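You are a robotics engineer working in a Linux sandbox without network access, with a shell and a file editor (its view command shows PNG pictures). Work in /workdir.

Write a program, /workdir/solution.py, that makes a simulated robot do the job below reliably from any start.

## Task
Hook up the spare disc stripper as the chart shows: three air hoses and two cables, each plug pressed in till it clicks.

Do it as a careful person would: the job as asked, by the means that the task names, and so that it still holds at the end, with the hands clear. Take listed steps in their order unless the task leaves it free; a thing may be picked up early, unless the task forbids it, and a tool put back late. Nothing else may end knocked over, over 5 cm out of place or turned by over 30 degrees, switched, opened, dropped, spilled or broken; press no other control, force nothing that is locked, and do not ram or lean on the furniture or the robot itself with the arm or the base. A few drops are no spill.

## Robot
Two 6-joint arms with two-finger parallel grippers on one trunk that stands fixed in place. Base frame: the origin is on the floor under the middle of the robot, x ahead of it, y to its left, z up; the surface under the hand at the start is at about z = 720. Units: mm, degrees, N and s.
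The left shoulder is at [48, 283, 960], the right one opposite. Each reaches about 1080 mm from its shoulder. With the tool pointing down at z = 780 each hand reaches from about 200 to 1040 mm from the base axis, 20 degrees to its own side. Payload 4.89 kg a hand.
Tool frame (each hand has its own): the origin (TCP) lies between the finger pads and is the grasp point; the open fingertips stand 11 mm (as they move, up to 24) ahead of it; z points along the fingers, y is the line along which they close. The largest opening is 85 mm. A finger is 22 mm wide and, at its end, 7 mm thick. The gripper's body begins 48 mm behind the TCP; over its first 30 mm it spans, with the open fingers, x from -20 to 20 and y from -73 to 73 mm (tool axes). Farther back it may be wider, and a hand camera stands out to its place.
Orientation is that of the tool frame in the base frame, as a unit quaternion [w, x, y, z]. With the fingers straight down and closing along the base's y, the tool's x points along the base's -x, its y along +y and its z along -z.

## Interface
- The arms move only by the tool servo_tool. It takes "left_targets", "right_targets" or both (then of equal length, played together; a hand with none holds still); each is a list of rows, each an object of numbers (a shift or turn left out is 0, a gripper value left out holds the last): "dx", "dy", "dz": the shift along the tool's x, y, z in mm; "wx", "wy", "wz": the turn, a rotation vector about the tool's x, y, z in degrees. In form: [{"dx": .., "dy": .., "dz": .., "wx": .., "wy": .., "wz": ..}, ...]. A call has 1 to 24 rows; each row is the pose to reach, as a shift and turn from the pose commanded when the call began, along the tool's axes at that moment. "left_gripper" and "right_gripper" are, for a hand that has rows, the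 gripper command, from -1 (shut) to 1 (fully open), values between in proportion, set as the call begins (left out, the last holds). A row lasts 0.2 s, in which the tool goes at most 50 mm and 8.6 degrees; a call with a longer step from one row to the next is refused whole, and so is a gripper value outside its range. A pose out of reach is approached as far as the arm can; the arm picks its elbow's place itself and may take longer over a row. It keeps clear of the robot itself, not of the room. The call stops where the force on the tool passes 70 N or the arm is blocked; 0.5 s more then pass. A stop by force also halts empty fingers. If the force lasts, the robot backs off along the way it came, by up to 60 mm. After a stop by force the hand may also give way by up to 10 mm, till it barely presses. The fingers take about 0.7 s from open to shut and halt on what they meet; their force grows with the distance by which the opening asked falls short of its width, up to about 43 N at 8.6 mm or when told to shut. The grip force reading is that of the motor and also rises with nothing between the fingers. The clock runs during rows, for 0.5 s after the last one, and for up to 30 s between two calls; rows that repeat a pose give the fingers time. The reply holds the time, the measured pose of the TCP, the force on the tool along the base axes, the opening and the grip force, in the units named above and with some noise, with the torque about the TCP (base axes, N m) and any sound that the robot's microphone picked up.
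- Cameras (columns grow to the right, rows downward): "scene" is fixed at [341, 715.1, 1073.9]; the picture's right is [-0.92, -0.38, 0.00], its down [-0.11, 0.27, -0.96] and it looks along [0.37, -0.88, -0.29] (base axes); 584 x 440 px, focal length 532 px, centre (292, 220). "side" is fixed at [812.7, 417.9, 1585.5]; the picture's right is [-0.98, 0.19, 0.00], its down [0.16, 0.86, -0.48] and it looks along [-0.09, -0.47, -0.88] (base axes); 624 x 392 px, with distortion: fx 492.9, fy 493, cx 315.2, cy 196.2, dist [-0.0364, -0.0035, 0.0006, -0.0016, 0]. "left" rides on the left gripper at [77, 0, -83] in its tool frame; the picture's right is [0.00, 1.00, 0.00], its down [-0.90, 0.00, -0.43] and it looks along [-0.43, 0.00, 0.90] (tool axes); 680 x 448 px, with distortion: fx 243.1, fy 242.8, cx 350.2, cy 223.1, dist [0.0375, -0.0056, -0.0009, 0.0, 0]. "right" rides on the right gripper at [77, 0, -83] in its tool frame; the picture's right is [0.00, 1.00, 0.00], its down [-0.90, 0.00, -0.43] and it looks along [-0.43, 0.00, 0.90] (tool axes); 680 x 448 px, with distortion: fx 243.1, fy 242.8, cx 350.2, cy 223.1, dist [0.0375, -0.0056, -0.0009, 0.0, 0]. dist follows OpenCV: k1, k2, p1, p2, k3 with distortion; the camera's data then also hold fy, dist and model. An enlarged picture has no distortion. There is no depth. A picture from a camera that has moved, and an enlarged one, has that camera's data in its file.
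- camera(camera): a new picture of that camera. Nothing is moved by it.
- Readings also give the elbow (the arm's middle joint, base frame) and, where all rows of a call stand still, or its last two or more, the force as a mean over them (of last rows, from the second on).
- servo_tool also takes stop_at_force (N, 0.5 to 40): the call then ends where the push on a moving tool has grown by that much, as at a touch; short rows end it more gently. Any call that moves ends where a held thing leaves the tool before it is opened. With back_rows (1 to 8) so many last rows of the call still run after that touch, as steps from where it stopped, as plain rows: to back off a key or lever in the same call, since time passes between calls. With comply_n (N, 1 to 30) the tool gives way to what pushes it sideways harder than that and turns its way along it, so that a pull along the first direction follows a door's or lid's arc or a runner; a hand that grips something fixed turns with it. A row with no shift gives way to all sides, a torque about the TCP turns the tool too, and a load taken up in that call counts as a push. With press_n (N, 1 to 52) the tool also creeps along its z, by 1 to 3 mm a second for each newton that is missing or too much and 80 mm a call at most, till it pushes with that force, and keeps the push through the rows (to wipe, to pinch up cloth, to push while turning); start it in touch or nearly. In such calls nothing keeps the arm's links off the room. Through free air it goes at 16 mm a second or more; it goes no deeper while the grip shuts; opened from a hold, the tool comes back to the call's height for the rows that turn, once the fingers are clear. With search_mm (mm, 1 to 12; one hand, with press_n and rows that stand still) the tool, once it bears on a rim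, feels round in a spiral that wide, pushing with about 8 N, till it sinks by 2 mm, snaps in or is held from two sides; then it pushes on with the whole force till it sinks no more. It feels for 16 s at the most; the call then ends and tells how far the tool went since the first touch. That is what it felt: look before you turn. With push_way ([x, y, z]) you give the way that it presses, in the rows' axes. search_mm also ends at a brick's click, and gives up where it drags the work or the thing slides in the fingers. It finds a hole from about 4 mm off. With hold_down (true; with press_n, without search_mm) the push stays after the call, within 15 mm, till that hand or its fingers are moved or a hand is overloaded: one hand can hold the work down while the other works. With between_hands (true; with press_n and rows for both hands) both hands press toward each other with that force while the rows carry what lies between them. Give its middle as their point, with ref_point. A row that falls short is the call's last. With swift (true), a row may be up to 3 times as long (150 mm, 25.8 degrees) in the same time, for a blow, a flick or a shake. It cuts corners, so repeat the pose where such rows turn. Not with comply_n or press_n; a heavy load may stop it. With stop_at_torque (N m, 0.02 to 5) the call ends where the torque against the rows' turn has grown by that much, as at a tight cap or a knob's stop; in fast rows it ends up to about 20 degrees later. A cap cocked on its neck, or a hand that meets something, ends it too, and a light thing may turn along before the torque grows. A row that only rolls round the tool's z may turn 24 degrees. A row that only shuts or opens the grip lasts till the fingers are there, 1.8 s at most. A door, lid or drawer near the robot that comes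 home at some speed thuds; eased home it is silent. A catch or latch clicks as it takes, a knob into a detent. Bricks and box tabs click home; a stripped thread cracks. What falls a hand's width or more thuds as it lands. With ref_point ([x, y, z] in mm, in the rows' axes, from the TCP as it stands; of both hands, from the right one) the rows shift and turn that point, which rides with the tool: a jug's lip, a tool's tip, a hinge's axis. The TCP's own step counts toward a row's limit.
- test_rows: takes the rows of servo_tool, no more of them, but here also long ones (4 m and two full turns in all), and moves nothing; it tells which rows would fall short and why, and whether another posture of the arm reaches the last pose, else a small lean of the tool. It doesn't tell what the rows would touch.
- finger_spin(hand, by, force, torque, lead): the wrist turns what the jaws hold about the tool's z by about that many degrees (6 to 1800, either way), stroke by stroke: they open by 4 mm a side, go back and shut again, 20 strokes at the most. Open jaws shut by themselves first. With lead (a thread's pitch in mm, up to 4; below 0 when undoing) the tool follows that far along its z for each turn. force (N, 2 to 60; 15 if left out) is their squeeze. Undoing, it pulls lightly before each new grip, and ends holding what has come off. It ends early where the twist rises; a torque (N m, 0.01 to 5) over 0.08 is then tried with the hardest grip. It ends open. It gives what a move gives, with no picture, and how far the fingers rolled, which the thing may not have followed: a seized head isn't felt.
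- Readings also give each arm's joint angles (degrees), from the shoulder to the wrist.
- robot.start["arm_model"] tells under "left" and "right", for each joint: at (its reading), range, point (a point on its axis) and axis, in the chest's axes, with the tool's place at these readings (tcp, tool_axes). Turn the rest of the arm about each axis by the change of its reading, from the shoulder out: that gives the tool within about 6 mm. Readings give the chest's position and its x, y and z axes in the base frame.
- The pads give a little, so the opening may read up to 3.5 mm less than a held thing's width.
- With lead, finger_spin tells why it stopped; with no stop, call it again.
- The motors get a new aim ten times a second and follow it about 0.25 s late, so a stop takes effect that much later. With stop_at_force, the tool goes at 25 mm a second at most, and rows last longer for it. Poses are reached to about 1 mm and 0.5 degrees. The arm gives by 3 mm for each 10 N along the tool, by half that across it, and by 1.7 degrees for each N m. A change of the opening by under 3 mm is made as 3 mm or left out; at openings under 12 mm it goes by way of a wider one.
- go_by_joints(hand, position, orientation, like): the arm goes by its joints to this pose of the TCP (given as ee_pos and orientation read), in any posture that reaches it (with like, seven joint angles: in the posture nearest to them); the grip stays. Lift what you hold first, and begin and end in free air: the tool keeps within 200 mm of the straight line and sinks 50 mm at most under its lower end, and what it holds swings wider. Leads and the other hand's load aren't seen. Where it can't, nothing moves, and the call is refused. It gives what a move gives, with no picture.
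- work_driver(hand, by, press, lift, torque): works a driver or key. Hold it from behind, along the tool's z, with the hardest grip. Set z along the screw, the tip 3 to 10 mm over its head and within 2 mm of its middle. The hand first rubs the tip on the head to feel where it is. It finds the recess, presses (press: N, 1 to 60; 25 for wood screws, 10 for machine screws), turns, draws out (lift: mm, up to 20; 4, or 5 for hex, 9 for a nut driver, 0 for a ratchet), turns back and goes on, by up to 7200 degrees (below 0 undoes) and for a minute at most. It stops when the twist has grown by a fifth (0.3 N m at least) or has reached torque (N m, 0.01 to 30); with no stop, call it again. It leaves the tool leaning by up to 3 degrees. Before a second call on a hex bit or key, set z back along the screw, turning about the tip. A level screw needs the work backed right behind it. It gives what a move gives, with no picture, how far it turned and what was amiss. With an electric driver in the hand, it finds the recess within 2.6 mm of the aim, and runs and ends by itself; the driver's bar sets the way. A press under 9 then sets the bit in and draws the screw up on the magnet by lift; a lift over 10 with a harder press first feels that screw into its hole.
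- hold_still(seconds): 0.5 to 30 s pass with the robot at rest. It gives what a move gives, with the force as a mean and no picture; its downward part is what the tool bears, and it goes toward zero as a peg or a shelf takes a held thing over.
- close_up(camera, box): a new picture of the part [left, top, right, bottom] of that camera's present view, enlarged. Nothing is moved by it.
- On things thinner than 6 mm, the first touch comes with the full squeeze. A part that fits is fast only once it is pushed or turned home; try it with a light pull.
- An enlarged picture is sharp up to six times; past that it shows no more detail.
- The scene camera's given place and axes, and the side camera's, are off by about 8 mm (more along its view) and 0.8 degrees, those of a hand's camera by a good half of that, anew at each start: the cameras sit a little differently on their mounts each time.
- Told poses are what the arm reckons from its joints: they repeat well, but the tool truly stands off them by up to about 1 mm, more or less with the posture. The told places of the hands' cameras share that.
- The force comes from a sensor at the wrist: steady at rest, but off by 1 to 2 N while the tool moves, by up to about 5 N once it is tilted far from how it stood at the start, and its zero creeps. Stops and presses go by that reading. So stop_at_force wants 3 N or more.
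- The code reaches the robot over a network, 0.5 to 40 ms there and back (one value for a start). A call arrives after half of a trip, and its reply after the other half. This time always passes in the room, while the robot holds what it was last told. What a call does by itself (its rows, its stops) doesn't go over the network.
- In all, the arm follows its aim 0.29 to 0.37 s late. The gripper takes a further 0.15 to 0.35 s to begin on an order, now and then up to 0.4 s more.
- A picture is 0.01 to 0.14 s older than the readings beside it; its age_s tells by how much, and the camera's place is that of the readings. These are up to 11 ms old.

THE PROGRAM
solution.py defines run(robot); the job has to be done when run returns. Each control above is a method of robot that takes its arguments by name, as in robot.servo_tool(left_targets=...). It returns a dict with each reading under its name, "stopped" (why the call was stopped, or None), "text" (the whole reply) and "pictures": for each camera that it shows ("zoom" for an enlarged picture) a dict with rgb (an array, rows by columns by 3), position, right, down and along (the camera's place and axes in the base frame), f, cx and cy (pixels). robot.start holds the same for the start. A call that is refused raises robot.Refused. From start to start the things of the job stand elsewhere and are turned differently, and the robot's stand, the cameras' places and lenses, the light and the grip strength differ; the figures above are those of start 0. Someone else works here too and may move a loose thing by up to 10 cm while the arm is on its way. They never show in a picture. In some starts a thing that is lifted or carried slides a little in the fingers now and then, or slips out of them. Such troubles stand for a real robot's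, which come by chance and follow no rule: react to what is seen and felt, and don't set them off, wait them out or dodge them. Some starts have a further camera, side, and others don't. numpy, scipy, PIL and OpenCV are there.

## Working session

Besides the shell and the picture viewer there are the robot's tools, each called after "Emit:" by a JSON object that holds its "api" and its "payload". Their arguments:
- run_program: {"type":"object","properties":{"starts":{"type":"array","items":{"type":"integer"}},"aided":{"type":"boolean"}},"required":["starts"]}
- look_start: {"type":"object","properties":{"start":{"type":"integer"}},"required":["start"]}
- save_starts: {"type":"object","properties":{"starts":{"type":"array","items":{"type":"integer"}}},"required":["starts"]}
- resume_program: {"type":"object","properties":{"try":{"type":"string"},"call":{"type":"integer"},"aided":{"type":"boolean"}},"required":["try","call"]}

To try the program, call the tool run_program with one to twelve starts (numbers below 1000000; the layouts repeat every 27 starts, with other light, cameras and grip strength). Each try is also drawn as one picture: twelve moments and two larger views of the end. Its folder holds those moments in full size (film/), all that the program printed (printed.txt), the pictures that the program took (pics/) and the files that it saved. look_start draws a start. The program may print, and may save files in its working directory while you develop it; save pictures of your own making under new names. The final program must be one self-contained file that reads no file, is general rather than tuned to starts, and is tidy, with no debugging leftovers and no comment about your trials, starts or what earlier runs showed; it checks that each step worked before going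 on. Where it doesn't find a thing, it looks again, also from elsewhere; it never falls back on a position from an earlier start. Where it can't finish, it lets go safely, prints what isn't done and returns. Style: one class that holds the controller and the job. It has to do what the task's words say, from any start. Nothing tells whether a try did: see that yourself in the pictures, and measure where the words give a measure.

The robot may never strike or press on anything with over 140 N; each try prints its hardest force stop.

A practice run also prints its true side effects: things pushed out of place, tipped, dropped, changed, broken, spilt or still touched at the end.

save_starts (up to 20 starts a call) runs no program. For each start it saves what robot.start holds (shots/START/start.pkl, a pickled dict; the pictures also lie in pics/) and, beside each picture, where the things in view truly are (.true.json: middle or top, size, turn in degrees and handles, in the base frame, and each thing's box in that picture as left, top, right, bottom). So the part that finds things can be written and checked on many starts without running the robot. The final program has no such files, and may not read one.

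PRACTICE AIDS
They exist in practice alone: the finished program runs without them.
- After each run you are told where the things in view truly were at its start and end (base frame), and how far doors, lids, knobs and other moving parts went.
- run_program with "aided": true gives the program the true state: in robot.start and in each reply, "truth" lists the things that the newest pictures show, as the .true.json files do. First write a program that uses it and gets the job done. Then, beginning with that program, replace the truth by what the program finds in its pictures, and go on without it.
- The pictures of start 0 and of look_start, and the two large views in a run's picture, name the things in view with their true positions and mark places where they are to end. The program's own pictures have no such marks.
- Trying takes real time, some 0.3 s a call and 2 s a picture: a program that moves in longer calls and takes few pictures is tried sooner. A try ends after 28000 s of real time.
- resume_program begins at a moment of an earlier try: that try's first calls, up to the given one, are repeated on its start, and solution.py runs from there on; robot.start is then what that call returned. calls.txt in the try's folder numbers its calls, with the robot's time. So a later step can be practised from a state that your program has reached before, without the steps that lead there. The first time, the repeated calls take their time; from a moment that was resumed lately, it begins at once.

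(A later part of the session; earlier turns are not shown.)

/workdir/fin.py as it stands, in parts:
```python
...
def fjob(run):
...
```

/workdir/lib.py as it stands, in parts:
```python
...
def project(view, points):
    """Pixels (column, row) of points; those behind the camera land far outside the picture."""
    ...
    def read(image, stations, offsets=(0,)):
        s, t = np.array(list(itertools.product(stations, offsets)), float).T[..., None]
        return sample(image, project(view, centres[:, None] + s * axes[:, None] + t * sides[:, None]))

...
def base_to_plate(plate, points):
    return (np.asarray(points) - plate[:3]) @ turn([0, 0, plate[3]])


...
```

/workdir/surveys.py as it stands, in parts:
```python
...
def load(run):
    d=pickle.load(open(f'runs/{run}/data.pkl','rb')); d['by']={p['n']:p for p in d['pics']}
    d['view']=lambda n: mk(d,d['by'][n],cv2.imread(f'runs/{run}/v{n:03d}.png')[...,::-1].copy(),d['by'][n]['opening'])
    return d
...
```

```bash
cd /workdir && sed -n 480,680p src/d_job.py; cat src/z_dev.py; cat fin.py; cat t18.py
```

```text
        self.tried.append(grasp.plug.centre)
        if not self.approach(grasp):
            return self.let_go(hand, UP)
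        self.move(hand, shifted(grasp.pose, -6 * grasp.to_wrist), step=4, stop_at_force=9)
        self.grip(hand, 0)
        self.move(hand, shifted(self.pose(hand), 30 * UP), step=12)
        self.lay_down(grasp)

    def handle(self, grasp):
        """Pick a plug up and plug it in, or else lay it down; one that came with another lead is put back."""
        hand = grasp.hand
        self.tried.append(grasp.plug.centre)
        if not self.pick(grasp):
            return self.let_go(hand, grasp.to_wrist)
        held = self.look_in_hand(grasp)
        if self.opening(hand) > 2 * BODY_RADIUS + 0.4 or (held and not held.alone):
            self.tried.append(grasp.plug.centre)
            self.move(hand, grasp.pose, step=5, stop_at_force=5)
            return self.let_go(hand, grasp.to_wrist)
        home = grasp.socket and held and len(pad_contact(held)) > 20 and self.seating_pose(grasp)
        if home and self.carry(hand, home):
            return self.plug_in(grasp)
        return self.lay_down(grasp)

    def carry(self, hand, home):
        """Stand a plug up over its socket; from behind, cross the plate only there, clear of other leads' arches."""
        start, back, ready = self.pose(hand), heading(self.plate[3]), shifted(home, HOVER * UP)
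        before = shifted(ready, 10 * UP - 40 * back)
        behind = np.clip((start[0] - before[0]) @ back, 0, 180)
        high = shifted(before, max(BENCH_Z + (150 if behind else 115) - before[0][2], 0) * UP)
        turning = route(hand, [start, high])
        abreast = (high[0] + behind * back, turning[len(turning) // 2][1]) if behind else high
        raised = shifted(start, (abreast[0] - start[0]) * [0.3, 0.3, 1])
        return self.move(hand, raised, abreast, high, before, ready, step=22)

    # ------------------------------------------------------------ at the socket

    def plug_in(self, grasp):
        """Press a plug into the socket under it and let go; with no click, sweep the socket and try again."""
        hand = grasp.hand
        for stroke in [None] + SWEEPS:
            home = self.line_up(grasp)
            if not home:
                break
            if stroke:
                self.sweep(grasp, home, stroke)
            clicked = self.insert(hand, home)
            fully_down = self.holds_plug(hand) and (self.pose(hand)[0] - home[0])[2] < 1
            if clicked or (fully_down and stroke == SWEEPS[-1]):
                self.seated.add(grasp.socket)
                return self.let_go(hand, -home[1][:, 2])
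            self.move(hand, shifted(self.pose(hand), 18 * UP), shifted(home, HOVER * UP), step=4)
        if self.holds_plug(hand):
            self.lay_down(grasp)
        else:
            self.let_go(hand, -self.pose(hand)[1][:, 2])
            self.inspect([grasp.socket])

    def line_up(self, grasp):
        """Stand a held plug upright over its socket; returns the tool pose that seats it, or None."""
        for _ in range(4):
            self.look_in_hand(grasp)
            home = self.holds_plug(grasp.hand) and self.seating_pose(grasp)
            if not home:
                break
            if angle_between(self.pose(grasp.hand)[1] @ grasp.held.axis, -UP) < 10:
                return home
            self.move(grasp.hand, shifted(home, HOVER * UP), step=6)
        return None

    def sweep(self, grasp, home, stroke):
        """Draw the pin low across its socket, which pushes off a lead that lies there."""
        back, socket = heading(self.plate[3]), self.socket(grasp.socket)
        free = [x for x in np.linspace(*stroke, 26) if self.clearance(socket + (x + 9) * back + 2 * UP) > 0]
        start, end = (shifted(home, x * back + (PIN_LENGTH + 1.5) * UP) for x in (free[0], free[-1]))
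        self.move(grasp.hand, shifted(start, 17 * UP), step=10)
        self.move(grasp.hand, start, end, step=4, stop_at_force=7)
        self.move(grasp.hand, shifted(self.pose(grasp.hand), 20 * UP), shifted(home, HOVER * UP), step=10)

    def has_entered(self, hand, home):
        return self.pose(hand)[0][2] < home[0][2] + PIN_LENGTH - 2.3

    def push(self, hand, depth, unloaded):
        """Go down by a depth, and give way to the side as far as the force asks."""
        sideways = np.clip(SIDEWAYS_GIVE * (self.force(hand) - unloaded), -1.5, 1.5) * [1, 1, 0]
        goal = shifted(self.pose(hand), sideways - depth * UP)
        self.move(hand, goal, goal, step=3)

    def feel_for_hole(self, hand, home):
        """Let the pin find its hole, then take back most of the hand's stray, which has only tilted the plug."""
        down = (-UP @ self.pose(hand)[1]).tolist()
        self.servo(**{hand + "_targets": STAND_STILL}, press_n=9, search_mm=4, push_way=down)
        stray = (self.pose(hand)[0] - home[0]) * [1, 1, 0]
        goal = shifted(self.pose(hand), np.clip(stray, -1.2, 1.2) - stray)
        self.move(hand, goal, goal, step=3)

    def insert(self, hand, home):
        """Set the pin into its socket, press harder step by step and ease off; true if it clicked."""
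        over = shifted(home, (PIN_LENGTH + 4) * UP)
        self.move(hand, over, over, step=8)
        unloaded = self.force(hand)
        self.push(hand, 10, unloaded)
        if not self.has_entered(hand, home):
            self.feel_for_hole(hand, home)
        for force in (8, 17, 23, 28):
            short = self.pose(hand)[0][2] - home[0][2]
            if self.heard("snap") or not self.has_entered(hand, home) or short < -3:
                break
            missing = force - (self.force(hand) - unloaded)[2]
            self.push(hand, max(short - 3, 0) * (force < 10) + max(UPWARD_GIVE * missing, 1), unloaded)
        clicked = self.heard("snap")
        self.push(hand, -UPWARD_GIVE * (self.force(hand) - unloaded)[2], unloaded)
        return clicked or self.heard("snap")

    def reseat(self, name, gap):
        """Take a plug that stands this far out of its socket, draw it and plug it in anew."""
        self.seated.discard(name)
        plug = Record(colour=COLOUR_OF[name], centre=self.socket(name) + (SEATED_HEIGHT + gap) * UP, axis=-UP)
        for hand in sorted(HANDS, key=lambda hand: -SIDE[hand] * plug.centre[1]):
            grasp = Record(plug=plug, hand=hand, held=hold(45, 8), opening=27, socket=name, overhang=0, aim=plug)
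            if home := self.seating_pose(grasp):
                grasp.pose, grasp.to_wrist = shifted(home, gap * UP), -home[1][:, 2]
                if self.approach(grasp) and self.move(hand, grasp.pose, step=5, stop_at_force=10):
                    self.grip(hand, 0)
                    if 13 < self.opening(hand) < 17.5:
                        self.move(hand, shifted(home, HOVER * UP), step=4)
                        return self.plug_in(grasp)
                self.let_go(hand, grasp.to_wrist)
        self.seated.add(name)

    # ------------------------------------------------------------ the job

    def connect(self, colour):
        """Plug in both ends of one lead."""
        for attempt in range(14):
            if self.popped:
                for name, gap in self.inspect(sorted(self.seated)).items():
                    self.reseat(name, gap)
            names = [name for name in CHART[colour] if name not in self.seated]
            if not names:
                return
            plugs = self.find_plugs(colour, len(names))
            grasp = self.plan_plugging(plugs, names)
            if attempt < 2 and len(names) == 2:
                grasp = self.plan_drawing(plugs) or grasp
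            if not grasp or (attempt < 4 and self.would_coil(grasp)):
                grasp = self.plan_shifting(plugs) or grasp
            if grasp:
                self.handle(grasp)
            elif grasp := self.plan_tugging(colour, plugs):
                self.tug(grasp)
            else:
                return

    def inspect(self, names):
        """See from the front which of these sockets hold a plug; returns the gaps of those that are not home."""
        self.popped &= not self.seated.issubset(names)
        readings = {}
        for place in INSPECTION_LOOKOUTS:
            doubtful = [name for name in names if not readings.get(name) or np.median(readings[name]) > HOME_GAP]
            if not doubtful:
                break
            if self.move_both(self.lookouts(-90), self.lookouts(*place)):
                for name in doubtful:
                    view = self.close_up(HANDS[SOCKETS[name][1] < -50], self.socket(name) + 20 * UP, 32)
                    gap = view and measure_standing(view, COLOUR_OF[name], self.socket(name))
                    readings.setdefault(name, []).extend([] if gap is None else [gap])
            self.move_both(self.lookouts(-90))
        gaps = {name: np.median(seen) for name, seen in readings.items() if seen}
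        self.seated = self.seated.difference(readings).union(gaps)
        return {name: gap for name, gap in gaps.items() if gap > HOME_GAP}

    def run(self):
        """Connect the leads in the chart's order, look all plugs over and make good what is amiss."""
        if not self.calibrate():
            print("Not done: the stripper's sockets were not found, so nothing is plugged in.")
            return
        for lookout in [BACK_LOOKOUT] + FURTHER_LOOKOUTS[:2]:
            if self.chart is None:
                self.chart = find_chart(self.survey(*lookout), self.plate)
        gaps = {}
        for _ in range(5):
            for name, gap in gaps.items():
                self.reseat(name, gap)
            for colour in CHART:
                self.connect(colour)
            gaps = self.inspect(sorted(self.seated))
            missing = [name for name in SOCKETS if name in gaps or name not in self.seated]
            if not missing:
                break
            self.tried.clear()
        for hand in HANDS:
            self.park(hand)
        print("Not done: no plug is seen home in " + ", ".join(missing) if missing else "All ten plugs are home.")


def run(robot):
    Hookup(robot).run()


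# ======================================================== development wrapper
import pickle, time, traceback
np.set_printoptions(suppress=True, precision=1, linewidth=220)
_L = None; _J = None; _PICS = []; _T = {}
def log(*a):
    print(f"[{_J.reply['t']:.0f} c{_J.robot.n}]", *a, file=_L, flush=True)
def _pl(p):
    if not p: return str(p)
    return f"{p.centre} h{np.degrees(np.arctan2(p.axis[1], p.axis[0])):.0f} e{np.degrees(np.arcsin(p.axis[2])):.0f}" + ''.join(f" {k[0]}{getattr(p, k):.2f}" for k in ('support', 'likeness') if hasattr(p, k))
def _hd(h):
    return str(h) if not h else f"{h.centre} lean {np.degrees(np.arctan2(h.axis[0], h.axis[2])):.1f}{'' if getattr(h, 'alone', 1) else ' CAUGHT'}"
def _truth(col):
    return [(t['centre'], t['yaw'], t.get('tilt')) for t in _T.get('last', []) if t['name'].startswith(col) and t['name'].endswith('plug')]
class _Robot:
    def __init__(self, r): self.r = r; self.start = r.start; self.Refused = r.Refused; self.n = 0
    def __getattr__(self, k):
        def f(**a):
            out = getattr(self.r, k)(**a); self.n += 1
            print(self.n, k, {q: (len(v), np.round(list(v[-1].values()), 1).tolist()) if 'targets' in q else v for q, v in a.items()}, '\n', out['text'], file=_T['texts'], flush=True)
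            if out.get('truth'): _T['last'] = out['truth']
            if k == 'servo_tool' and (out['stopped'] or 'heard' in out['text'] or 'press_n' in a or 'out of reach' in out['text']):
                h = 'left' if 'left_targets' in a else 'right'
                log('    servo', h, {q: a[q] for q in ('stop_at_force', 'press_n') if q in a}, out[h + '_ee_pos'], out[h + '_wrist_force'], 'open', out[h + '_opening'], str(out['stopped'])[:90], [l for l in out['text'].split('\n') if 'heard' in l or 'search' in l or 'out of reach' in l])
            if k == 'servo_tool' and _FILM and max(np.linalg.norm(list(v[-1].values())) for q, v in a.items() if 'targets' in q) > 25 and _J.chart is not None:
                _snap()
            return out
        return f
_FILM = False
def _snap():
    S = _J.robot.start['pictures']; cam = 'side' if 'side' in S else 'scene'
    px = project(make_view(S[cam], np.zeros(6)), plate_to_base(_J.plate, [[x, y, z] for x in (-170, 230) for y in (-380, 330) for z in (0, 130)]))
    h, w = S[cam]['rgb'].shape[:2]; box = np.r_[np.maximum(px.min(0), 0), np.minimum(px.max(0), [w, h])].astype(int).tolist()
    n = _J.robot.n; im = _J.robot.close_up(camera=cam, box=box)['pictures']['zoom']['rgb']; cv2.imwrite(f'f{n:03d}.png', im[..., ::-1])
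def _wrap(owner, name, show):
    old = owner[name] if isinstance(owner, dict) else getattr(owner, name, None)
    if old is None: return
    def f(*a, **k):
        t = time.process_time(); out = old(*a, **k); s = show(out, *a)
        if s is not None: log(name, s, f"({time.process_time() - t:.1f}s)")
        return out
    if isinstance(owner, dict): owner[name] = f
    else: setattr(owner, name, f)
def _gr(g, *a):
    return str(g) if not g else f"{g.hand} {_pl(g.plug)} -> {g.socket} held {_hd(g.held)} wrist {g.to_wrist.round(2).tolist()} open {g.opening} cost {g.cost:.0f}"
def _view(v, s, hand, p):
    q = {k: x for k, x in p.items() if k != 'rgb'}
    cv2.imwrite(f'v{s.robot.n:03d}.png', p['rgb'][..., ::-1])
    q.update(hand=hand, tool=s.pose(hand), opening=s.opening(hand), n=s.robot.n, truth=_T.get('last'), seated=set(s.seated)); _PICS.append(q)
def _state(s):
    pickle.dump({k: v for k, v in vars(s).items() if k not in ('robot', 'reply', 'views')}, open(f'state_{s.robot.n}.pkl', 'wb'))
_wrap(Hookup, 'view', _view)
_wrap(Hookup, 'calibrate', lambda o, s: f"{o} {s.plate} {s.mounts}")
_wrap(globals(), 'find_chart', lambda o, *a: str(o))
_wrap(globals(), 'measure_plug', lambda o, v, g: '      ' + _pl(o))
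_wrap(Hookup, 'confirm', lambda o, s, g: f"  {_pl(g)} => {_pl(o)}")
_wrap(Hookup, 'find_plugs', lambda o, s, c, n: f"{c} {n} {[_pl(p) for p in o]} TRUE {_truth(c)}")
_wrap(Hookup, 'plan_drawing', lambda g, *a: g and _gr(g) + f' aim {g.aim.centre}')
_wrap(Hookup, 'plan_plugging', _gr); _wrap(Hookup, 'plan_shifting', _gr); _wrap(Hookup, 'plan_tugging', _gr)
_wrap(Hookup, 'pick', lambda o, s, g: f"{o} open {s.opening(g.hand)}")
_wrap(Hookup, 'look_in_hand', lambda o, s, g: f"{o and _hd(g.held)} open {s.opening(g.hand)} " + (f"base {s.pose(g.hand)[0] + s.pose(g.hand)[1] @ g.held.centre} tilt {angle_between(s.pose(g.hand)[1] @ g.held.axis, -UP):.1f}" if o else '') + f" TRUE {_truth(g.plug.colour)}")
_wrap(Hookup, 'insert', lambda o, s, h, home, *a: f"{o} off {s.pose(h)[0] - home[0]}")
_wrap(Hookup, 'sweep', lambda o, s, g, home, k: f"{k}")
_wrap(Hookup, 'reseat', lambda o, s, *a: (_state(s), f"{a}")[1])
_wrap(globals(), 'measure_standing', lambda o, v, c, k: f'{c} {k} {o and round(o, 1)}')
_wrap(Hookup, 'tug', lambda o, s, g: (_state(s), 'done')[1])
_wrap(Hookup, 'carry', lambda o, *a: None if o else 'FAILED')
_wrap(Hookup, 'lay_down', lambda o, s, g: 'done')
_wrap(Hookup, 'resting_pose', lambda o, *a: f"      {o[0] and o[0][0]} cost {o[1]:.0f}")
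_wrap(Hookup, 'inspect', lambda o, s, *a: f"{o} {sorted(s.seated)}")
_wrap(Hookup, 'handle', lambda o, s, g: (_state(s), f"seated {len(s.seated)} real {time.time() - _T['t0']:.0f}")[1])
def run(robot):
    global _L, _J
    _L = open('log.txt', 'w'); _T['t0'] = time.time()
    _J = Hookup(_Robot(robot)); _T['texts'] = open('texts.txt', 'w')
    exec(open('/workdir/dev.cfg').read(), globals())
    if robot.start['t'] > 1:
        cfg = eval(open('/workdir/resume.cfg').read())
        if isinstance(cfg, list):
            _t = lambda c: float(open('/workdir/runs/' + c['state'].split('/')[0] + '/calls.txt').read().split('\n')[c['call'] - 1].split()[1])
            cfg = min(cfg, key=lambda c: abs(_t(c) - robot.start['t']))
        st = pickle.load(open('/workdir/runs/' + cfg['state'], 'rb')); vars(_J).update(st); _J.robot.n = cfg['call']
        _J.robot.start = pickle.load(open(f"/workdir/shots/{cfg['start']}/start.pkl", 'rb')) if 'start' in cfg else robot.start
        Hookup.calibrate = lambda s: True
        if cfg.get('code'): Hookup.run = lambda s: exec(cfg['code'], globals(), dict(self=s))
    try:
        _J.run()
    except Exception:
        log(traceback.format_exc()); print('CRASH', traceback.format_exc()[-300:])
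    pickle.dump(dict(pics=_PICS, **{k: v for k, v in vars(_J).items() if k not in ('robot', 'reply', 'views')}), open('data.pkl', 'wb'))
    log('END', sorted(set(SOCKETS) - _J.seated), 'real', round(time.time() - _T['t0']))
# state and views of a final-build run, rebuilt from its pictures
from lib import *
import json,glob,pickle,os
def files(run):
    C=[l.split() for l in open(f'runs/{run}/calls.txt')]
    F=sorted((f for f in glob.glob(f'runs/{run}/pics/*.json') if '/000_' not in f),key=lambda f:int(f.split('/')[-1].split('_')[0]))
    return dict(zip([int(c[0]) for c in C if c[3]!='servo_tool'],F))
def pic(f):
    p=json.load(open(f)); p['rgb']=cv2.imread(f[:-4]+'png')[...,::-1].copy(); return p
def fjob(run):
    F=files(run); S=pickle.load(open(f"shots/{run.split('start')[1]}/start.pkl",'rb')); J=Hookup(Record(start=S))
    def view(n):
        p=pic(F[n]); h=F[n].split('_')[-1][:-5]; v0=make_view(S['pictures'][h],np.zeros(6)); v=make_view(p,np.zeros(6)); R=v.axes@v0.axes.T
        pose=(v.origin+R@(J.start_poses[h][0]-v0.origin),R@J.start_poses[h][1])
        v=add_colours(make_view(p,J.mounts[h]),J.white[h]); v.open=open_field(v,pose,83); return v
    cache=f'runs/{run}/cal.pkl'
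    if not os.path.exists(cache):
        it=iter(sorted(F)); J.move_both=lambda *a:True; J.picture=lambda h:pic(F[next(it)])
        J.calibrate(); J.chart=find_chart([view(17),view(18)],J.plate); del J.move_both,J.picture
        pickle.dump({k:v for k,v in vars(J).items() if k not in('robot','reply','views')},open(cache,'wb'))
    vars(J).update(pickle.load(open(cache,'rb')))
    return J,view,[n for n in F if 'zoom' not in F[n]]
def save(J,run,n):
    pickle.dump({k:v for k,v in vars(J).items() if k not in('robot','reply','views')},open(f'runs/{run}/state_{n}.pkl','wb'))
from fin import *
import sys
np.set_printoptions(suppress=True,precision=0,linewidth=200)
J,view,W=fjob('029_start767585'); T=[]
for last,seated in ((317,'AIR P A SHUT B OPEN COIL'),(430,'AIR P A SHUT B OPEN COIL'),(594,'AIR P SHUT OPEN COIL')):
    J.seated=set(seated.split()); J.views=[view(n) for n in [n for n in W if n<=last][-10:]]; J.tried=[]
    root=Record(colour='grey',centre=J.anchor('grey')+SEATED_HEIGHT*UP,axis=-UP)
    P,pl=trace_lead(J.views,root,340,J.solid); G=[]
    for k in range(3):
        g=J.plan_tugging('grey',[])
        if g: G.append(g.plug.centre+GRIP_STATION*g.plug.axis); J.tried.append(g.plug.centre); print(last,G[-1],g.overhang,round(g.cost))
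    for v in (J.views[0],J.views[4],J.views[9]):
        c=project(v,np.array([715,0,770.])); s=3.5; M=np.array([[s,0,320-s*c[0]],[0,s,240-s*c[1]]]); im=cv2.warpAffine(v.rgb[...,::-1],M,(640,480),flags=cv2.INTER_CUBIC)
        for q,l in zip(project(v,P)*s+M[:,2],pl): cv2.circle(im,tuple(q.astype(int)),2,(0,255,255) if l>0.2 else (255,0,255),-1)
        for q in G: cv2.circle(im,tuple((project(v,q)*s+M[:,2]).astype(int)),9,(255,255,0),1)
        T.append(im)
cv2.imwrite('tmp/m.png',np.vstack([np.hstack(T[i:i+3]) for i in range(0,len(T),3)]))
```

```bash
cd /workdir && sed -n 1,110p src/c_plug.py; grep -n "^def " src/c_plug.py src/b_geom.py; sed -n '/^def trace_lead/,$p' src/c_plug.py
```

```text
# ---------------------------------------------------------------- colours

def ramp(value, zero, one):
    return np.clip((value - zero) / (one - zero), 0, 1)


def white_of(view, plate):
    """A camera's colour cast, from the bare steel at the plate's front."""
    strip = plate_to_base(plate, level_grid([-68, -50, 4], 8, 250, 4))
    colours = sample(view.rgb, project(view, strip)).reshape(-1, 3).astype(float)
    colours = colours[(colours.min(1) > 20) & (colours.max(1) < 240)]
    return np.median(colours / colours.mean(1, keepdims=True), 0) if len(colours) else np.ones(3)


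def add_colours(view, white):
    """Give a view its brightness and, for each colour of the job, a map from 0 to 1."""
    rgb = cv2.GaussianBlur(view.rgb.astype(np.float32) / white.astype(np.float32), (0, 0), 0.6)
    view.logs = np.log(rgb + 4)
    red, blue = view.logs[..., 0] - view.logs[..., 1], view.logs[..., 2] - view.logs[..., 1]
    view.light = rgb.max(2)
    view.maps = {
        "red": ramp(red, 0.25, 0.55) * ramp(blue, -0.7, -0.4),
        "blue": ramp(blue, 0.17, 0.38),
        "yellow": ramp(blue, -0.35, -0.7) * ramp(red, -0.15, 0.0) * ramp(red, 0.6, 0.4),
        "green": ramp(red, -0.3, -0.48) * ramp(blue, -0.22, -0.36),
        "grey": ramp(np.hypot(red + 0.02, blue), 0.18, 0.09),
        "bench": ramp(np.hypot(red + 0.23, blue + 0.16), 0.17, 0.12),
    }
    return view


def in_sight(view, points):
    return sample(view.open, project(view, points)) > 0.5


def box_corners(box):
    return np.array(list(itertools.product(box[:2], box[2:4], box[4:])), float)


def blank_out(view, field, bodies):
    """A copy of a field that is zero wherever one of these bodies, each given by its corners, shows."""
    field = field.copy()
    for corners in bodies:
        pixels = np.clip(project(view, corners), -20000, 20000)
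        cv2.fillConvexPoly(field, cv2.convexHull(np.rint(pixels).astype(np.int32)), 0)
    return field


def find_chart(views, plate):
    """The middle and yaw of the chart's lower edge, as a pose (x, y, z, yaw), or None."""
    along = np.linspace(-1, 1, 29) * (CHART_HALF_WIDTH - 6)
    ends = np.array([-1, 1]).repeat(3) * (CHART_HALF_WIDTH + np.tile([8, 16, 24], 2))
    card = np.outer(along, [0, 1, 0]) + 6 * CHART_SLOPE
    bench = np.r_[np.outer(along, [0, 1, 0]) - [6, 0, 0], np.outer(ends, [0, 1, 0]) + 3 * CHART_SLOPE]
    middles = plate_to_base(plate, level_grid([290, -50, 0], 140, 400, 4)[:, ::2]).reshape(-1, 3)
    best, pose = 0.5, None
    for yaw in plate[3] + np.arange(-24, 25, 1.5):
        shares = []
        for points, colour in ((card, "grey"), (bench, "bench")):
            places = middles[:, None] + points @ turn([0, 0, yaw]).T
            pixels = [project(view, places) for view in views]
            seen = [sample(view.open, p) for view, p in zip(views, pixels)]
            match = sum(s * sample(view.maps[colour], p) for view, p, s in zip(views, pixels, seen))
            shares.append(((match + 0.05) / (sum(seen) + 0.1)).mean(1))
        score = shares[0] * shares[1]
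        if score.max() > best:
            best, pose = score.max(), np.r_[middles[score.argmax()], yaw]
    return pose


# ---------------------------------------------------------------- finding plugs

def plug_likeness(view, colour, centres, axes):
    """How well one picture agrees with a plug at each of these poses, up to about 1."""
    sides = unit(np.cross(axes, centres - view.origin))

    def read(image, stations, offsets=(0,)):
        s, t = np.array(list(itertools.product(stations, offsets)), float).T[..., None]
        return sample(image, project(view, centres[:, None] + s * axes[:, None] + t * sides[:, None]))

    own = view.maps[colour]
    body_light = read(view.light, (-16, -9, -2)).min(1, keepdims=True) + 1

    def darkness(stations, offsets=(0,)):
        return ramp(read(view.light, stations, offsets) / body_light, 0.75, 0.4).mean(1)

    body = read(own, (-19, -14, -9, -5, -1), (-5, 0, 5)).mean(1)
    beside = read(own, (-16, -9, -2), (-11, 11)).mean(1)
    collar = read(view.maps["grey"], (4, 7), (-2, 2)).mean(1)
    lead = read(own, (-31, -34)).mean(1)
    boot = darkness((-24.5,))
    if colour == "grey":
        boot *= 1 - 0.5 * darkness((-24.5,), (-8, 8))
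        pin = darkness((12, 16, 19), (-2, 2)) * (1 - 0.6 * darkness((13, 18), (-9, 9)) - 0.4 * darkness((5, 27)))
        return body * (0.15 + 0.27 * (1 - beside) + 0.33 * pin + 0.18 * boot + 0.05 * collar + 0.05 * lead)
    pin = darkness((12, 16, 19)) if colour in CABLES else read(view.maps["grey"], (12, 16, 19)).mean(1)
    return body * (0.3 + 0.25 * (1 - beside) + 0.15 * pin + 0.1 * boot + 0.12 * collar + 0.08 * lead)


def sphere_directions(count):
    height = 1 - 2 * (np.arange(count) + 0.5) / count
    return heading(137.508 * np.arange(count)) * np.sqrt(1 - height ** 2)[:, None] + height[:, None] * UP


def best_likeness(views, colour, centres, axes, spread=3.0):
    """The plug that fits the pictures best, starting from these guesses."""
    random = np.random.default_rng(0)
    for stage in range(9):
        scores = np.mean([plug_likeness(view, colour, centres, axes) for view in views], 0)
        lowest = centres[:, 2] + np.minimum(-19 * axes[:, 2], 9 * axes[:, 2]) - BODY_RADIUS - BENCH_Z
src/c_plug.py:3:def ramp(value, zero, one):
src/c_plug.py:7:def white_of(view, plate):
src/c_plug.py:15:def add_colours(view, white):
src/c_plug.py:32:def in_sight(view, points):
src/c_plug.py:36:def box_corners(box):
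src/c_plug.py:40:def blank_out(view, field, bodies):
src/c_plug.py:49:def find_chart(views, plate):
src/c_plug.py:73:def plug_likeness(view, colour, centres, axes):
src/c_plug.py:100:def sphere_directions(count):
src/c_plug.py:105:def best_likeness(views, colour, centres, axes, spread=3.0):
src/c_plug.py:121:def plug_guesses(views, colour, plate, allowed, lookalikes):
src/c_plug.py:153:def base_to_plate(plate, points):
src/c_plug.py:157:def box_distance(local, boxes):
src/c_plug.py:166:def seated_box(name):
src/c_plug.py:171:def behind_block(view, point, plate):
src/c_plug.py:176:def plug_profile(colour):
src/c_plug.py:181:def plug_outline(view, plug):
src/c_plug.py:210:def edge_strengths(view, points, normals, offsets, blur):
src/c_plug.py:219:def fit_plug(view, guess):
src/c_plug.py:255:def measure_plug(view, guess):
src/c_plug.py:270:def measure_held(view, pose, colour, held):
src/c_plug.py:287:def foreign_share(view, plug):
src/c_plug.py:294:def measure_standing(view, colour, socket):
src/c_plug.py:306:def fuse(fits):
src/c_plug.py:328:def trace_lead(views, plug, length, solid):
src/c_plug.py:358:def hand_boxes(opening):
src/c_plug.py:370:def open_field(view, pose, opening):
src/c_plug.py:378:def hand_points(opening):
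src/c_plug.py:389:def pad_contact(held):
src/c_plug.py:397:def hold(lean, depth, camera_side=1):
src/c_plug.py:406:def plug_frame(axis, toward):
src/c_plug.py:411:def tool_pose(held, centre, axis, to_wrist):
src/b_geom.py:3:def unit(v):
src/b_geom.py:8:def turn(vector):
src/b_geom.py:12:def turn_vector(matrix):
src/b_geom.py:16:def heading(degrees):
src/b_geom.py:21:def angle_between(a, b):
src/b_geom.py:25:def near(point, places, distance):
src/b_geom.py:29:def shifted(pose, shift):
src/b_geom.py:33:def posture(hand, position, axes):
src/b_geom.py:59:def yaw_and_lean(hand, position, axes):
src/b_geom.py:70:def tool_axes(yaw=0.0, lean=(0, 0, 0)):
src/b_geom.py:74:def toward_shoulder(hand, position):
src/b_geom.py:78:def within_reach(hand, pose):
src/b_geom.py:84:def smooth_path(hand, start, goal, step):
src/b_geom.py:104:def route(hand, corners, step=45.0):
src/b_geom.py:109:def overhead(pose):
src/b_geom.py:118:def make_view(picture, mount):
src/b_geom.py:126:def project(view, points):
src/b_geom.py:141:def sample(image, pixels):
src/b_geom.py:150:def level_grid(centre, half_x, half_y, pitch):
src/b_geom.py:157:def roundness(view, grid):
src/b_geom.py:175:def find_plate(view):
src/b_geom.py:198:def find_sockets(view, places, reach):
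src/b_geom.py:216:def plate_to_base(plate, local):
src/b_geom.py:220:def adjust(plate, mounts, sightings):
def trace_lead(views, plug, length, solid):
    """Points 8 mm apart along the lead that leaves a plug, and how plainly each shows in the wide pictures."""
    ridges = [cv2.morphologyEx(view.maps[plug.colour], cv2.MORPH_TOPHAT, np.ones((13, 13))) for view in views]
    ridges = [np.dstack([view.open * np.sqrt(cv2.GaussianBlur(ridge, (0, 0), 0.8)), view.open])
              for view, ridge in zip(views, ridges)]

    def plainness(points):
        values, seen = np.array([sample(ridge, project(view, points)) for view, ridge in zip(views, ridges)]).T
        return (0.3 * np.sort(values)[:, -2] + 0.7 * values.sum(1) / (seen.sum(1) + 0.5)
                - 0.0015 * abs(points[:, 2] - BENCH_Z))

    random = np.random.default_rng(0)
    paths, scores = (plug.centre - np.outer([19, 27], plug.axis))[None], np.zeros(1)
    for _ in range(int(length / 8)):
        parents = np.resize(np.arange(len(paths)), 20000)
        before = unit(paths[:, -1] - paths[:, -2])[parents]
        after = unit(before + random.choice([0.2, 0.45], (len(before), 1)) * random.normal(size=before.shape))
        points, bends = paths[parents, -1] + 8 * after, np.linalg.norm(after - before, axis=1)
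        fresh = np.linalg.norm(paths[parents, :-1] - points[:, None], axis=2).min(1) > 12
        scores = (scores[parents] + fresh * plainness(points) - bends * np.minimum(1.5 * bends, 0.7)
                  - (solid(points) | (bends > 0.8)))
        order = np.argsort(-scores)
        cells = np.rint(np.c_[points / 5, 2 * after][order]) @ random.random(6)
        kept = order[np.sort(np.unique(cells, return_index=True)[1])[:2000]]
        paths, scores = np.concatenate([paths[parents[kept]], points[kept, None]], 1), scores[kept]
    return paths[0, 1:], plainness(paths[0, 1:])


# ---------------------------------------------------------------- the hand's shape

def hand_boxes(opening):
    """The hand as boxes (x from, x to, y from, y to, z from, z to) in the tool frame, pads first."""
    half = opening / 2
    tip = np.sqrt(57 ** 2 - (half - 6) ** 2) - 33
    finger = [(11, half, half + 7, tip - 38, tip), (8, half + 7, half + 13, tip - 38, tip - 6),
              (14, half, half + 16, tip - 55, tip - 38), (14, half + 16, half + 30, tip - 58, tip - 43),
              (17, half / 2 + 4, half / 2 + 48, -56, tip - 58), (19, 0, 60 + half / 4, -82, -56)]
    boxes = [(-x, x, sign * y0, sign * y1, z0, z1) for x, y0, y1, z0, z1 in finger for sign in (-1, 1)]
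    return boxes + [(-16, 16, -25, 25, -100, -48), (-34, 34, -36, 36, -150, -100),
                    (-56, -30, -14, 14, -122, -81), (62, 97, -13, 13, -117, -84)]


def open_field(view, pose, opening):
    """The part of a hand camera's picture that its own fingers leave free."""
    field = np.zeros(view.rgb.shape[:2], np.float32)
    field[2:-2, 2:-2] = 1
    return blank_out(view, field, [pose[0] + box_corners(box) @ pose[1].T for box in hand_boxes(opening)[:-3]])


@functools.lru_cache(None)
def hand_points(opening):
    """Points spread over the hand's surface, in the tool frame."""
    points = []
    for box in hand_boxes(opening):
        ends = np.reshape(box, (3, 2))
        pitch = 6 if ends[2, 1] > 0 else 12
        grid = np.array(list(itertools.product(*(np.linspace(a, b, int(abs(b - a) / pitch) + 2) for a, b in ends))))
        points.append(grid[(grid[..., None] == ends).any((1, 2))])
    return np.concatenate(points)


def pad_contact(held):
    """The stations of a held plug's axis that lie between the pads."""
    stations = np.arange(-70, 70, 0.25)
    x, _, z = (held.centre + stations[:, None] * held.axis).T
    return stations[(abs(x) < PAD_HALF_WIDTH) & (z < PAD_TIP) & (z > PAD_TIP - 38)]


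@functools.lru_cache(None)
def hold(lean, depth, camera_side=1):
    """A plug's pose in the tool frame: lean is its angle to the fingers, depth how far they reach past its axis."""
    cos, sin, _ = heading(lean)
    axis, to_wrist = np.array([camera_side * sin, 0, cos]), np.array([camera_side * cos, 0, -sin])
    held = Record(centre=(depth - PAD_HALF_WIDTH * abs(cos) - PAD_TIP * sin) * to_wrist, axis=axis)
    held.centre = held.centre + (pad_contact(held).mean() - GRIP_STATION) * axis
    return held


def plug_frame(axis, toward):
    toward = unit(toward - (toward @ axis) * axis)
    return np.array([axis, toward, np.cross(axis, toward)]).T


def tool_pose(held, centre, axis, to_wrist):
    """The tool pose that puts a held plug at this centre and axis, with the wrist on the given side of it."""
    axes = plug_frame(axis, to_wrist) @ plug_frame(held.axis, -UP).T
    return centre - axes @ held.centre, axes
```

```bash
cd /workdir && cat story.py crop.py; python3 story.py 029_start767585 200 330 | cut -c1-200 | head -90
```

```text
import sys,json,glob,numpy as np
run=sys.argv[1]; a,b=int(sys.argv[2]),int(sys.argv[3])
C=[l.split() for l in open(f'runs/{run}/calls.txt')]
F=sorted((f for f in glob.glob(f'runs/{run}/pics/*.json') if '/000_' not in f),key=lambda f:int(f.split('/')[-1].split('_')[0]))
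F=dict(zip([int(c[0]) for c in C if c[3]!='servo_tool'],F))
if len(sys.argv)>4: print(*[F[int(n)][:-4]+'png' for n in sys.argv[4:]]); sys.exit()
out=[];t0=0
for c in C:
    n,t,k=int(c[0]),float(c[1]),c[3]; dt=t-t0; t0=t
    if not a<=n<=b: continue
    if k=='servo_tool': out.append('s'); continue
    if k=='camera': out.append(f'W{n}:{t:.0f};'); continue
    j=json.load(open(F[n]))
    d,al=np.array(j['down']),np.array(j['along']); x=-0.9*d-0.43*al; z=-0.43*d+0.9*al; p=np.array(j['position'])-77*x+83*z
    out.append('z' if p[2]>835 else f' {n}({p[0]:.0f},{p[1]:.0f},{p[2]:.0f})')
import re
s=''.join(out); s=re.sub(r'(s?W([\d:]+);W[\d:]+;z*)+',lambda m:f'\n{m[2]} W{m[0].count("W")//2} ',s); s=re.sub(r's{3,}',lambda m:f's{len(m[0])}',s); s=re.sub(r'z{3,}',lambda m:f'z{len(m[0])}',s); print(s)
# top views of the plate cut from wide pictures of a final-build run: crop.py RUN platey calls...
import sys,subprocess,json
from lib import *
run,py=sys.argv[1],float(sys.argv[2]); N=sys.argv[3:]
F=subprocess.check_output(['python3','story.py',run,'0','0']+N,text=True).split(); T=[]
for n,f in zip(N,F):
    p=json.load(open(f[:-3]+'json')); p['rgb']=cv2.imread(f)
    if 'zoom' in f: im=cv2.resize(p['rgb'],(640,400))
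    else:
        u,v=np.meshgrid(np.linspace(py+230,py-250,640),np.linspace(850,550,400))
        im=cv2.remap(p['rgb'],project(make_view(p,np.zeros(6)),np.stack([v,u,u*0+745],-1)).astype(np.float32),None,cv2.INTER_CUBIC)
    cv2.putText(im,n,(4,20),0,0.7,(0,255,255),2); T.append(im)
T+=[T[0]*0]*(-len(T)%3)
cv2.imwrite('tmp/m.png',np.vstack([np.hstack(T[i:i+3]) for i in range(0,len(T),3)]))
 200(838,-104,746)ss 203(838,-104,791)ss 206(677,-78,817)s9
226:362 W2 ss 233(756,361,792)ss 236(756,362,747)ss 239(756,362,792)s5
255:399 W2 ss 261(797,363,793)ss 264(797,363,747)ss 267(797,363,793)ss 270(678,47,816)s9
316:466 W5 s6
```

```bash
cd /workdir && cat > t19.py <<'E'
from fin import *
import sys
np.set_printoptions(suppress=True,precision=0,linewidth=200)
J,view,W=fjob('029_start767585'); print(J.plate,W[:40])
T=[]
for n in (17,225,226,254,255,315):
    if n not in W: n=max(w for w in W if w<=n)
    v=view(n); u,x=np.meshgrid(np.linspace(520,-280,800),np.linspace(980,530,450))
    im=cv2.remap(v.rgb[...,::-1],project(v,np.stack([x,u,u*0+728],-1)).astype(np.float32),None,cv2.INTER_CUBIC); cv2.putText(im,str(n),(4,20),0,0.7,(0,255,255),2); T.append(im)
cv2.imwrite('tmp/m.png',np.vstack([np.hstack(T[i:i+2]) for i in range(0,len(T),2)]))
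E
python3 t19.py
```

```text
[698.  50. 720.  -0.] [2, 3, 5, 6, 8, 9, 11, 12, 14, 15, 17, 18, 20, 21, 47, 48, 67, 68, 92, 93, 120, 121, 145, 146, 172, 173, 191, 192, 217, 218, 226, 227, 246, 247, 255, 256, 281, 282, 291, 292]
```

View /workdir/tmp/m.png

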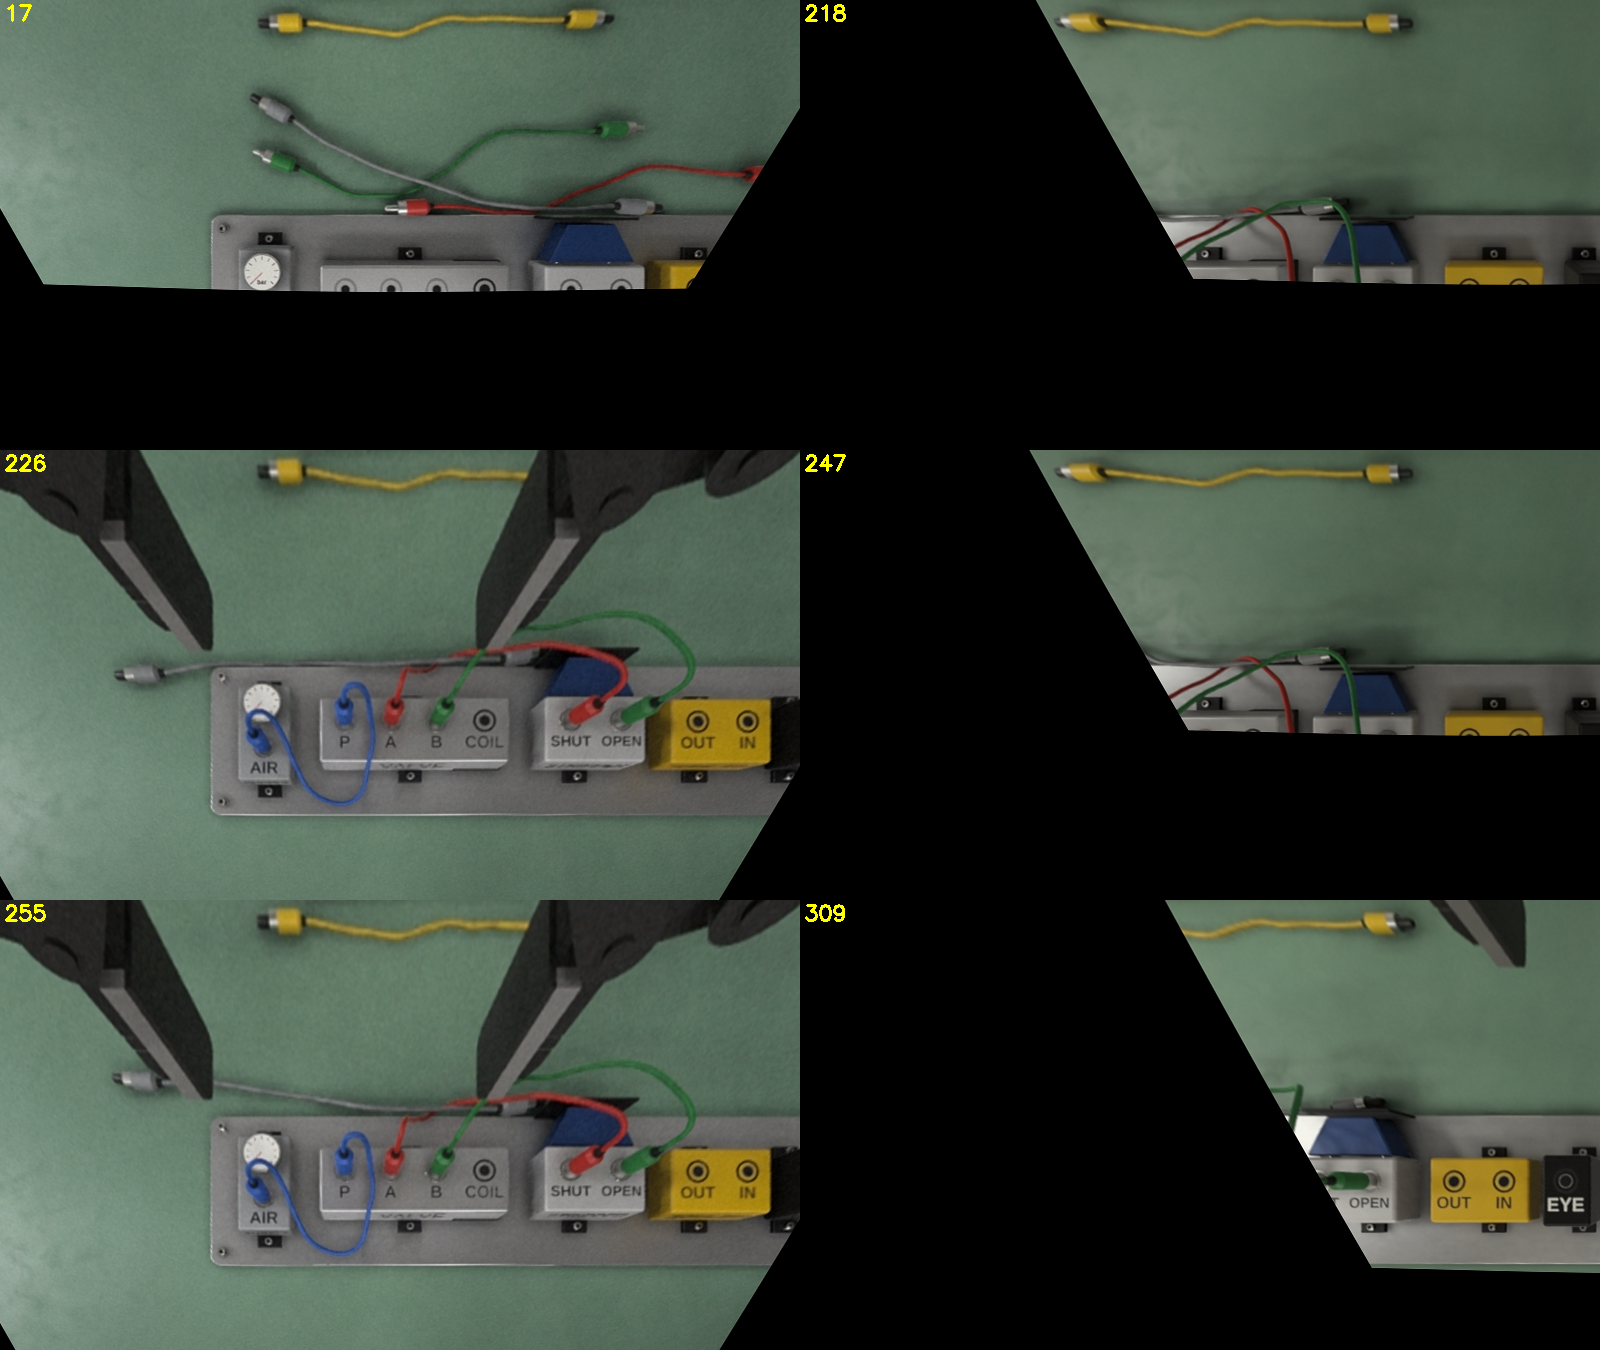

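```bash
cd /workdir && ls runs | sed 's/_start.*//' | uniq -c | tr '\n' ' '; cat > t20.py <<'E'
import re,glob,pickle,sys,numpy as np
from lib import *
for d in sorted(sum((glob.glob(f'runs/{r}_*') for r in sys.argv[1:]),[])):
    try: L=open(d+'/log.txt').read().split('\n'); plate=pickle.load(open(d+'/data.pkl','rb'))['plate']
    except Exception as e: continue
    for i,l in enumerate(L):
        m=re.search(r'find_plugs (green|grey|yellow) (\d) \[(.*?)\] TRUE',l)
        if not m: continue
        P=[base_to_plate(plate,np.array(q.split(),float)) for q in re.findall(r"'\[(.*?)\]",m[3])]
        sh=[p for p in P if 0<p[0]<110 and -160<p[1]<110]
        if sh or len(P)<int(m[2]):
            nxt=[]
            for k in L[i+1:]:
                if 'find_plugs' in k: break
                w=k.split()
                if len(w)>3 and w[2].startswith('plan_') and w[3]!='None': nxt.append(w[2][5:9]+str(base_to_plate(plate,np.array(re.search(r'\] .*?\[(.*?)\]',k)[1].split(),float)).round()[:2]))
                elif len(w)>3 and w[2] in('pick','insert','lay_down','tug'): nxt.append(w[2]+':'+w[3])
            print(d[5:],l.split()[1],m[1],m[2],[p.round().tolist() for p in P],*nxt)
E
python3 t20.py 020 021 022 023 024 025 026 027 028
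```

```text
      1 003       1 004       1 005       1 006       3 007       7 008       1 009       2 010       2 011       1 012       2 013       4 014       1 015       8 016      12 017       1 018       1 019       1 020       2 021       1 022       1 023       1 024       1 025       1 026      12 027      12 028      12 029       1 030 027_start27 c183] grey 2 [[120.0, -330.0, 8.0], [93.0, 60.0, 8.0]] plug[ 120. -330.] pick:True insert:True
027_start29 c253] grey 2 [[318.0, 232.0, 7.0]] draw[318. 232.] pick:True lay_down:done
027_start33 c140] green 2 [[76.0, -89.0, 8.0], [66.0, 284.0, 8.0]] plug[ 66. 284.] pick:True insert:True
027_start36 c179] green 2 [[267.0, 248.0, 7.0], [75.0, -50.0, 8.0]] plug[ 75. -50.] pick:True lay_down:done
027_start36 c210] green 2 [[246.0, 259.0, 7.0]] plug[246. 259.] draw[246. 259.] pick:True lay_down:done
027_start36 c230] green 2 [[80.0, 108.0, 7.0], [218.0, 440.0, 7.0]] plug[218. 440.] pick:True insert:True
027_start41 c194] green 1 [[78.0, 96.0, 7.0]] shif[78. 96.] pick:False
027_start41 c207] green 1 [[76.0, 95.0, 7.0]] shif[76. 95.] pick:False
027_start41 c220] green 1 [[76.0, 95.0, 7.0]] tugg[88. 49.] lay_down:done tug:done
027_start47 c177] green 2 [[78.0, -100.0, 8.0], [83.0, 272.0, 8.0]] shif[ 83. 272.] pick:True lay_down:done
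027_start47 c197] green 2 [[125.0, 262.0, 8.0], [75.0, -98.0, 8.0]] plug[125. 262.] pick:True insert:True
027_start47 c223] green 1 [[75.0, -100.0, 8.0]] tugg[ 80. -69.] lay_down:done tug:done
027_start49 c148] green 2 [[125.0, 251.0, 8.0], [105.0, -121.0, 8.0]] plug[125. 251.] pick:True insert:True
028_start28 c196] green 2 [[76.0, 244.0, 8.0], [76.0, -126.0, 8.0]] shif[ 76. 244.] pick:True lay_down:done
028_start28 c216] green 2 [[125.0, 250.0, 8.0], [76.0, -115.0, 8.0]] plug[125. 250.] pick:True insert:True
028_start28 c242] green 1 [[75.0, -115.0, 8.0]] tugg[ 96. -23.] lay_down:done tug:done
028_start28 c297] green 1 [[41.0, -131.0, 40.0]] tugg[  72. -138.] lay_down:done tug:done
028_start32 c150] green 2 [[80.0, -94.0, 8.0], [174.0, 252.0, 8.0]] plug[174. 252.] pick:False
028_start32 c165] green 2 [[80.0, -94.0, 8.0], [174.0, 252.0, 8.0]] shif[174. 252.] pick:False
028_start32 c180] green 2 [[80.0, -94.0, 8.0], [174.0, 252.0, 8.0]] tugg[160. 224.] lay_down:done tug:done
028_start32 c210] green 2 [[77.0, -79.0, 8.0]] tugg[ 73. -48.] lay_down:done tug:done
028_start34 c190] green 2 [[85.0, -81.0, 8.0]] tugg[63. 24.] lay_down:done tug:done
028_start34 c266] grey 2 [[175.0, -290.0, 8.0], [76.0, 61.0, 8.0]] plug[ 175. -290.] pick:True insert:True
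028_start34 c292] grey 1 [[89.0, 108.0, 8.0]] shif[ 89. 108.] pick:False
028_start34 c303] grey 1 [[88.0, 109.0, 8.0]] plug[ 88. 109.] pick:True insert:True
028_start39 c166] green 2 [[79.0, -89.0, 8.0], [199.0, 237.0, 8.0]] plug[199. 237.] pick:True insert:True
028_start39 c192] green 1 [[80.0, -93.0, 8.0]] tugg[56. 26.] lay_down:done tug:done
028_start43 c169] green 2 [[44.0, 15.0, 15.0], [216.0, 295.0, 7.0]] plug[44. 15.] draw[216. 295.] pick:True lay_down:done
028_start43 c196] green 2 [[106.0, 96.0, 7.0], [83.0, 86.0, 7.0]] plug[106.  96.] pick:False
028_start43 c214] green 2 [[85.0, 87.0, 7.0], [-57.0, 427.0, 7.0]] plug[-57. 427.] pick:True insert:True
028_start45 c151] green 2 [[145.0, 207.0, 8.0], [76.0, -159.0, 8.0]] plug[145. 207.] pick:True insert:True
```

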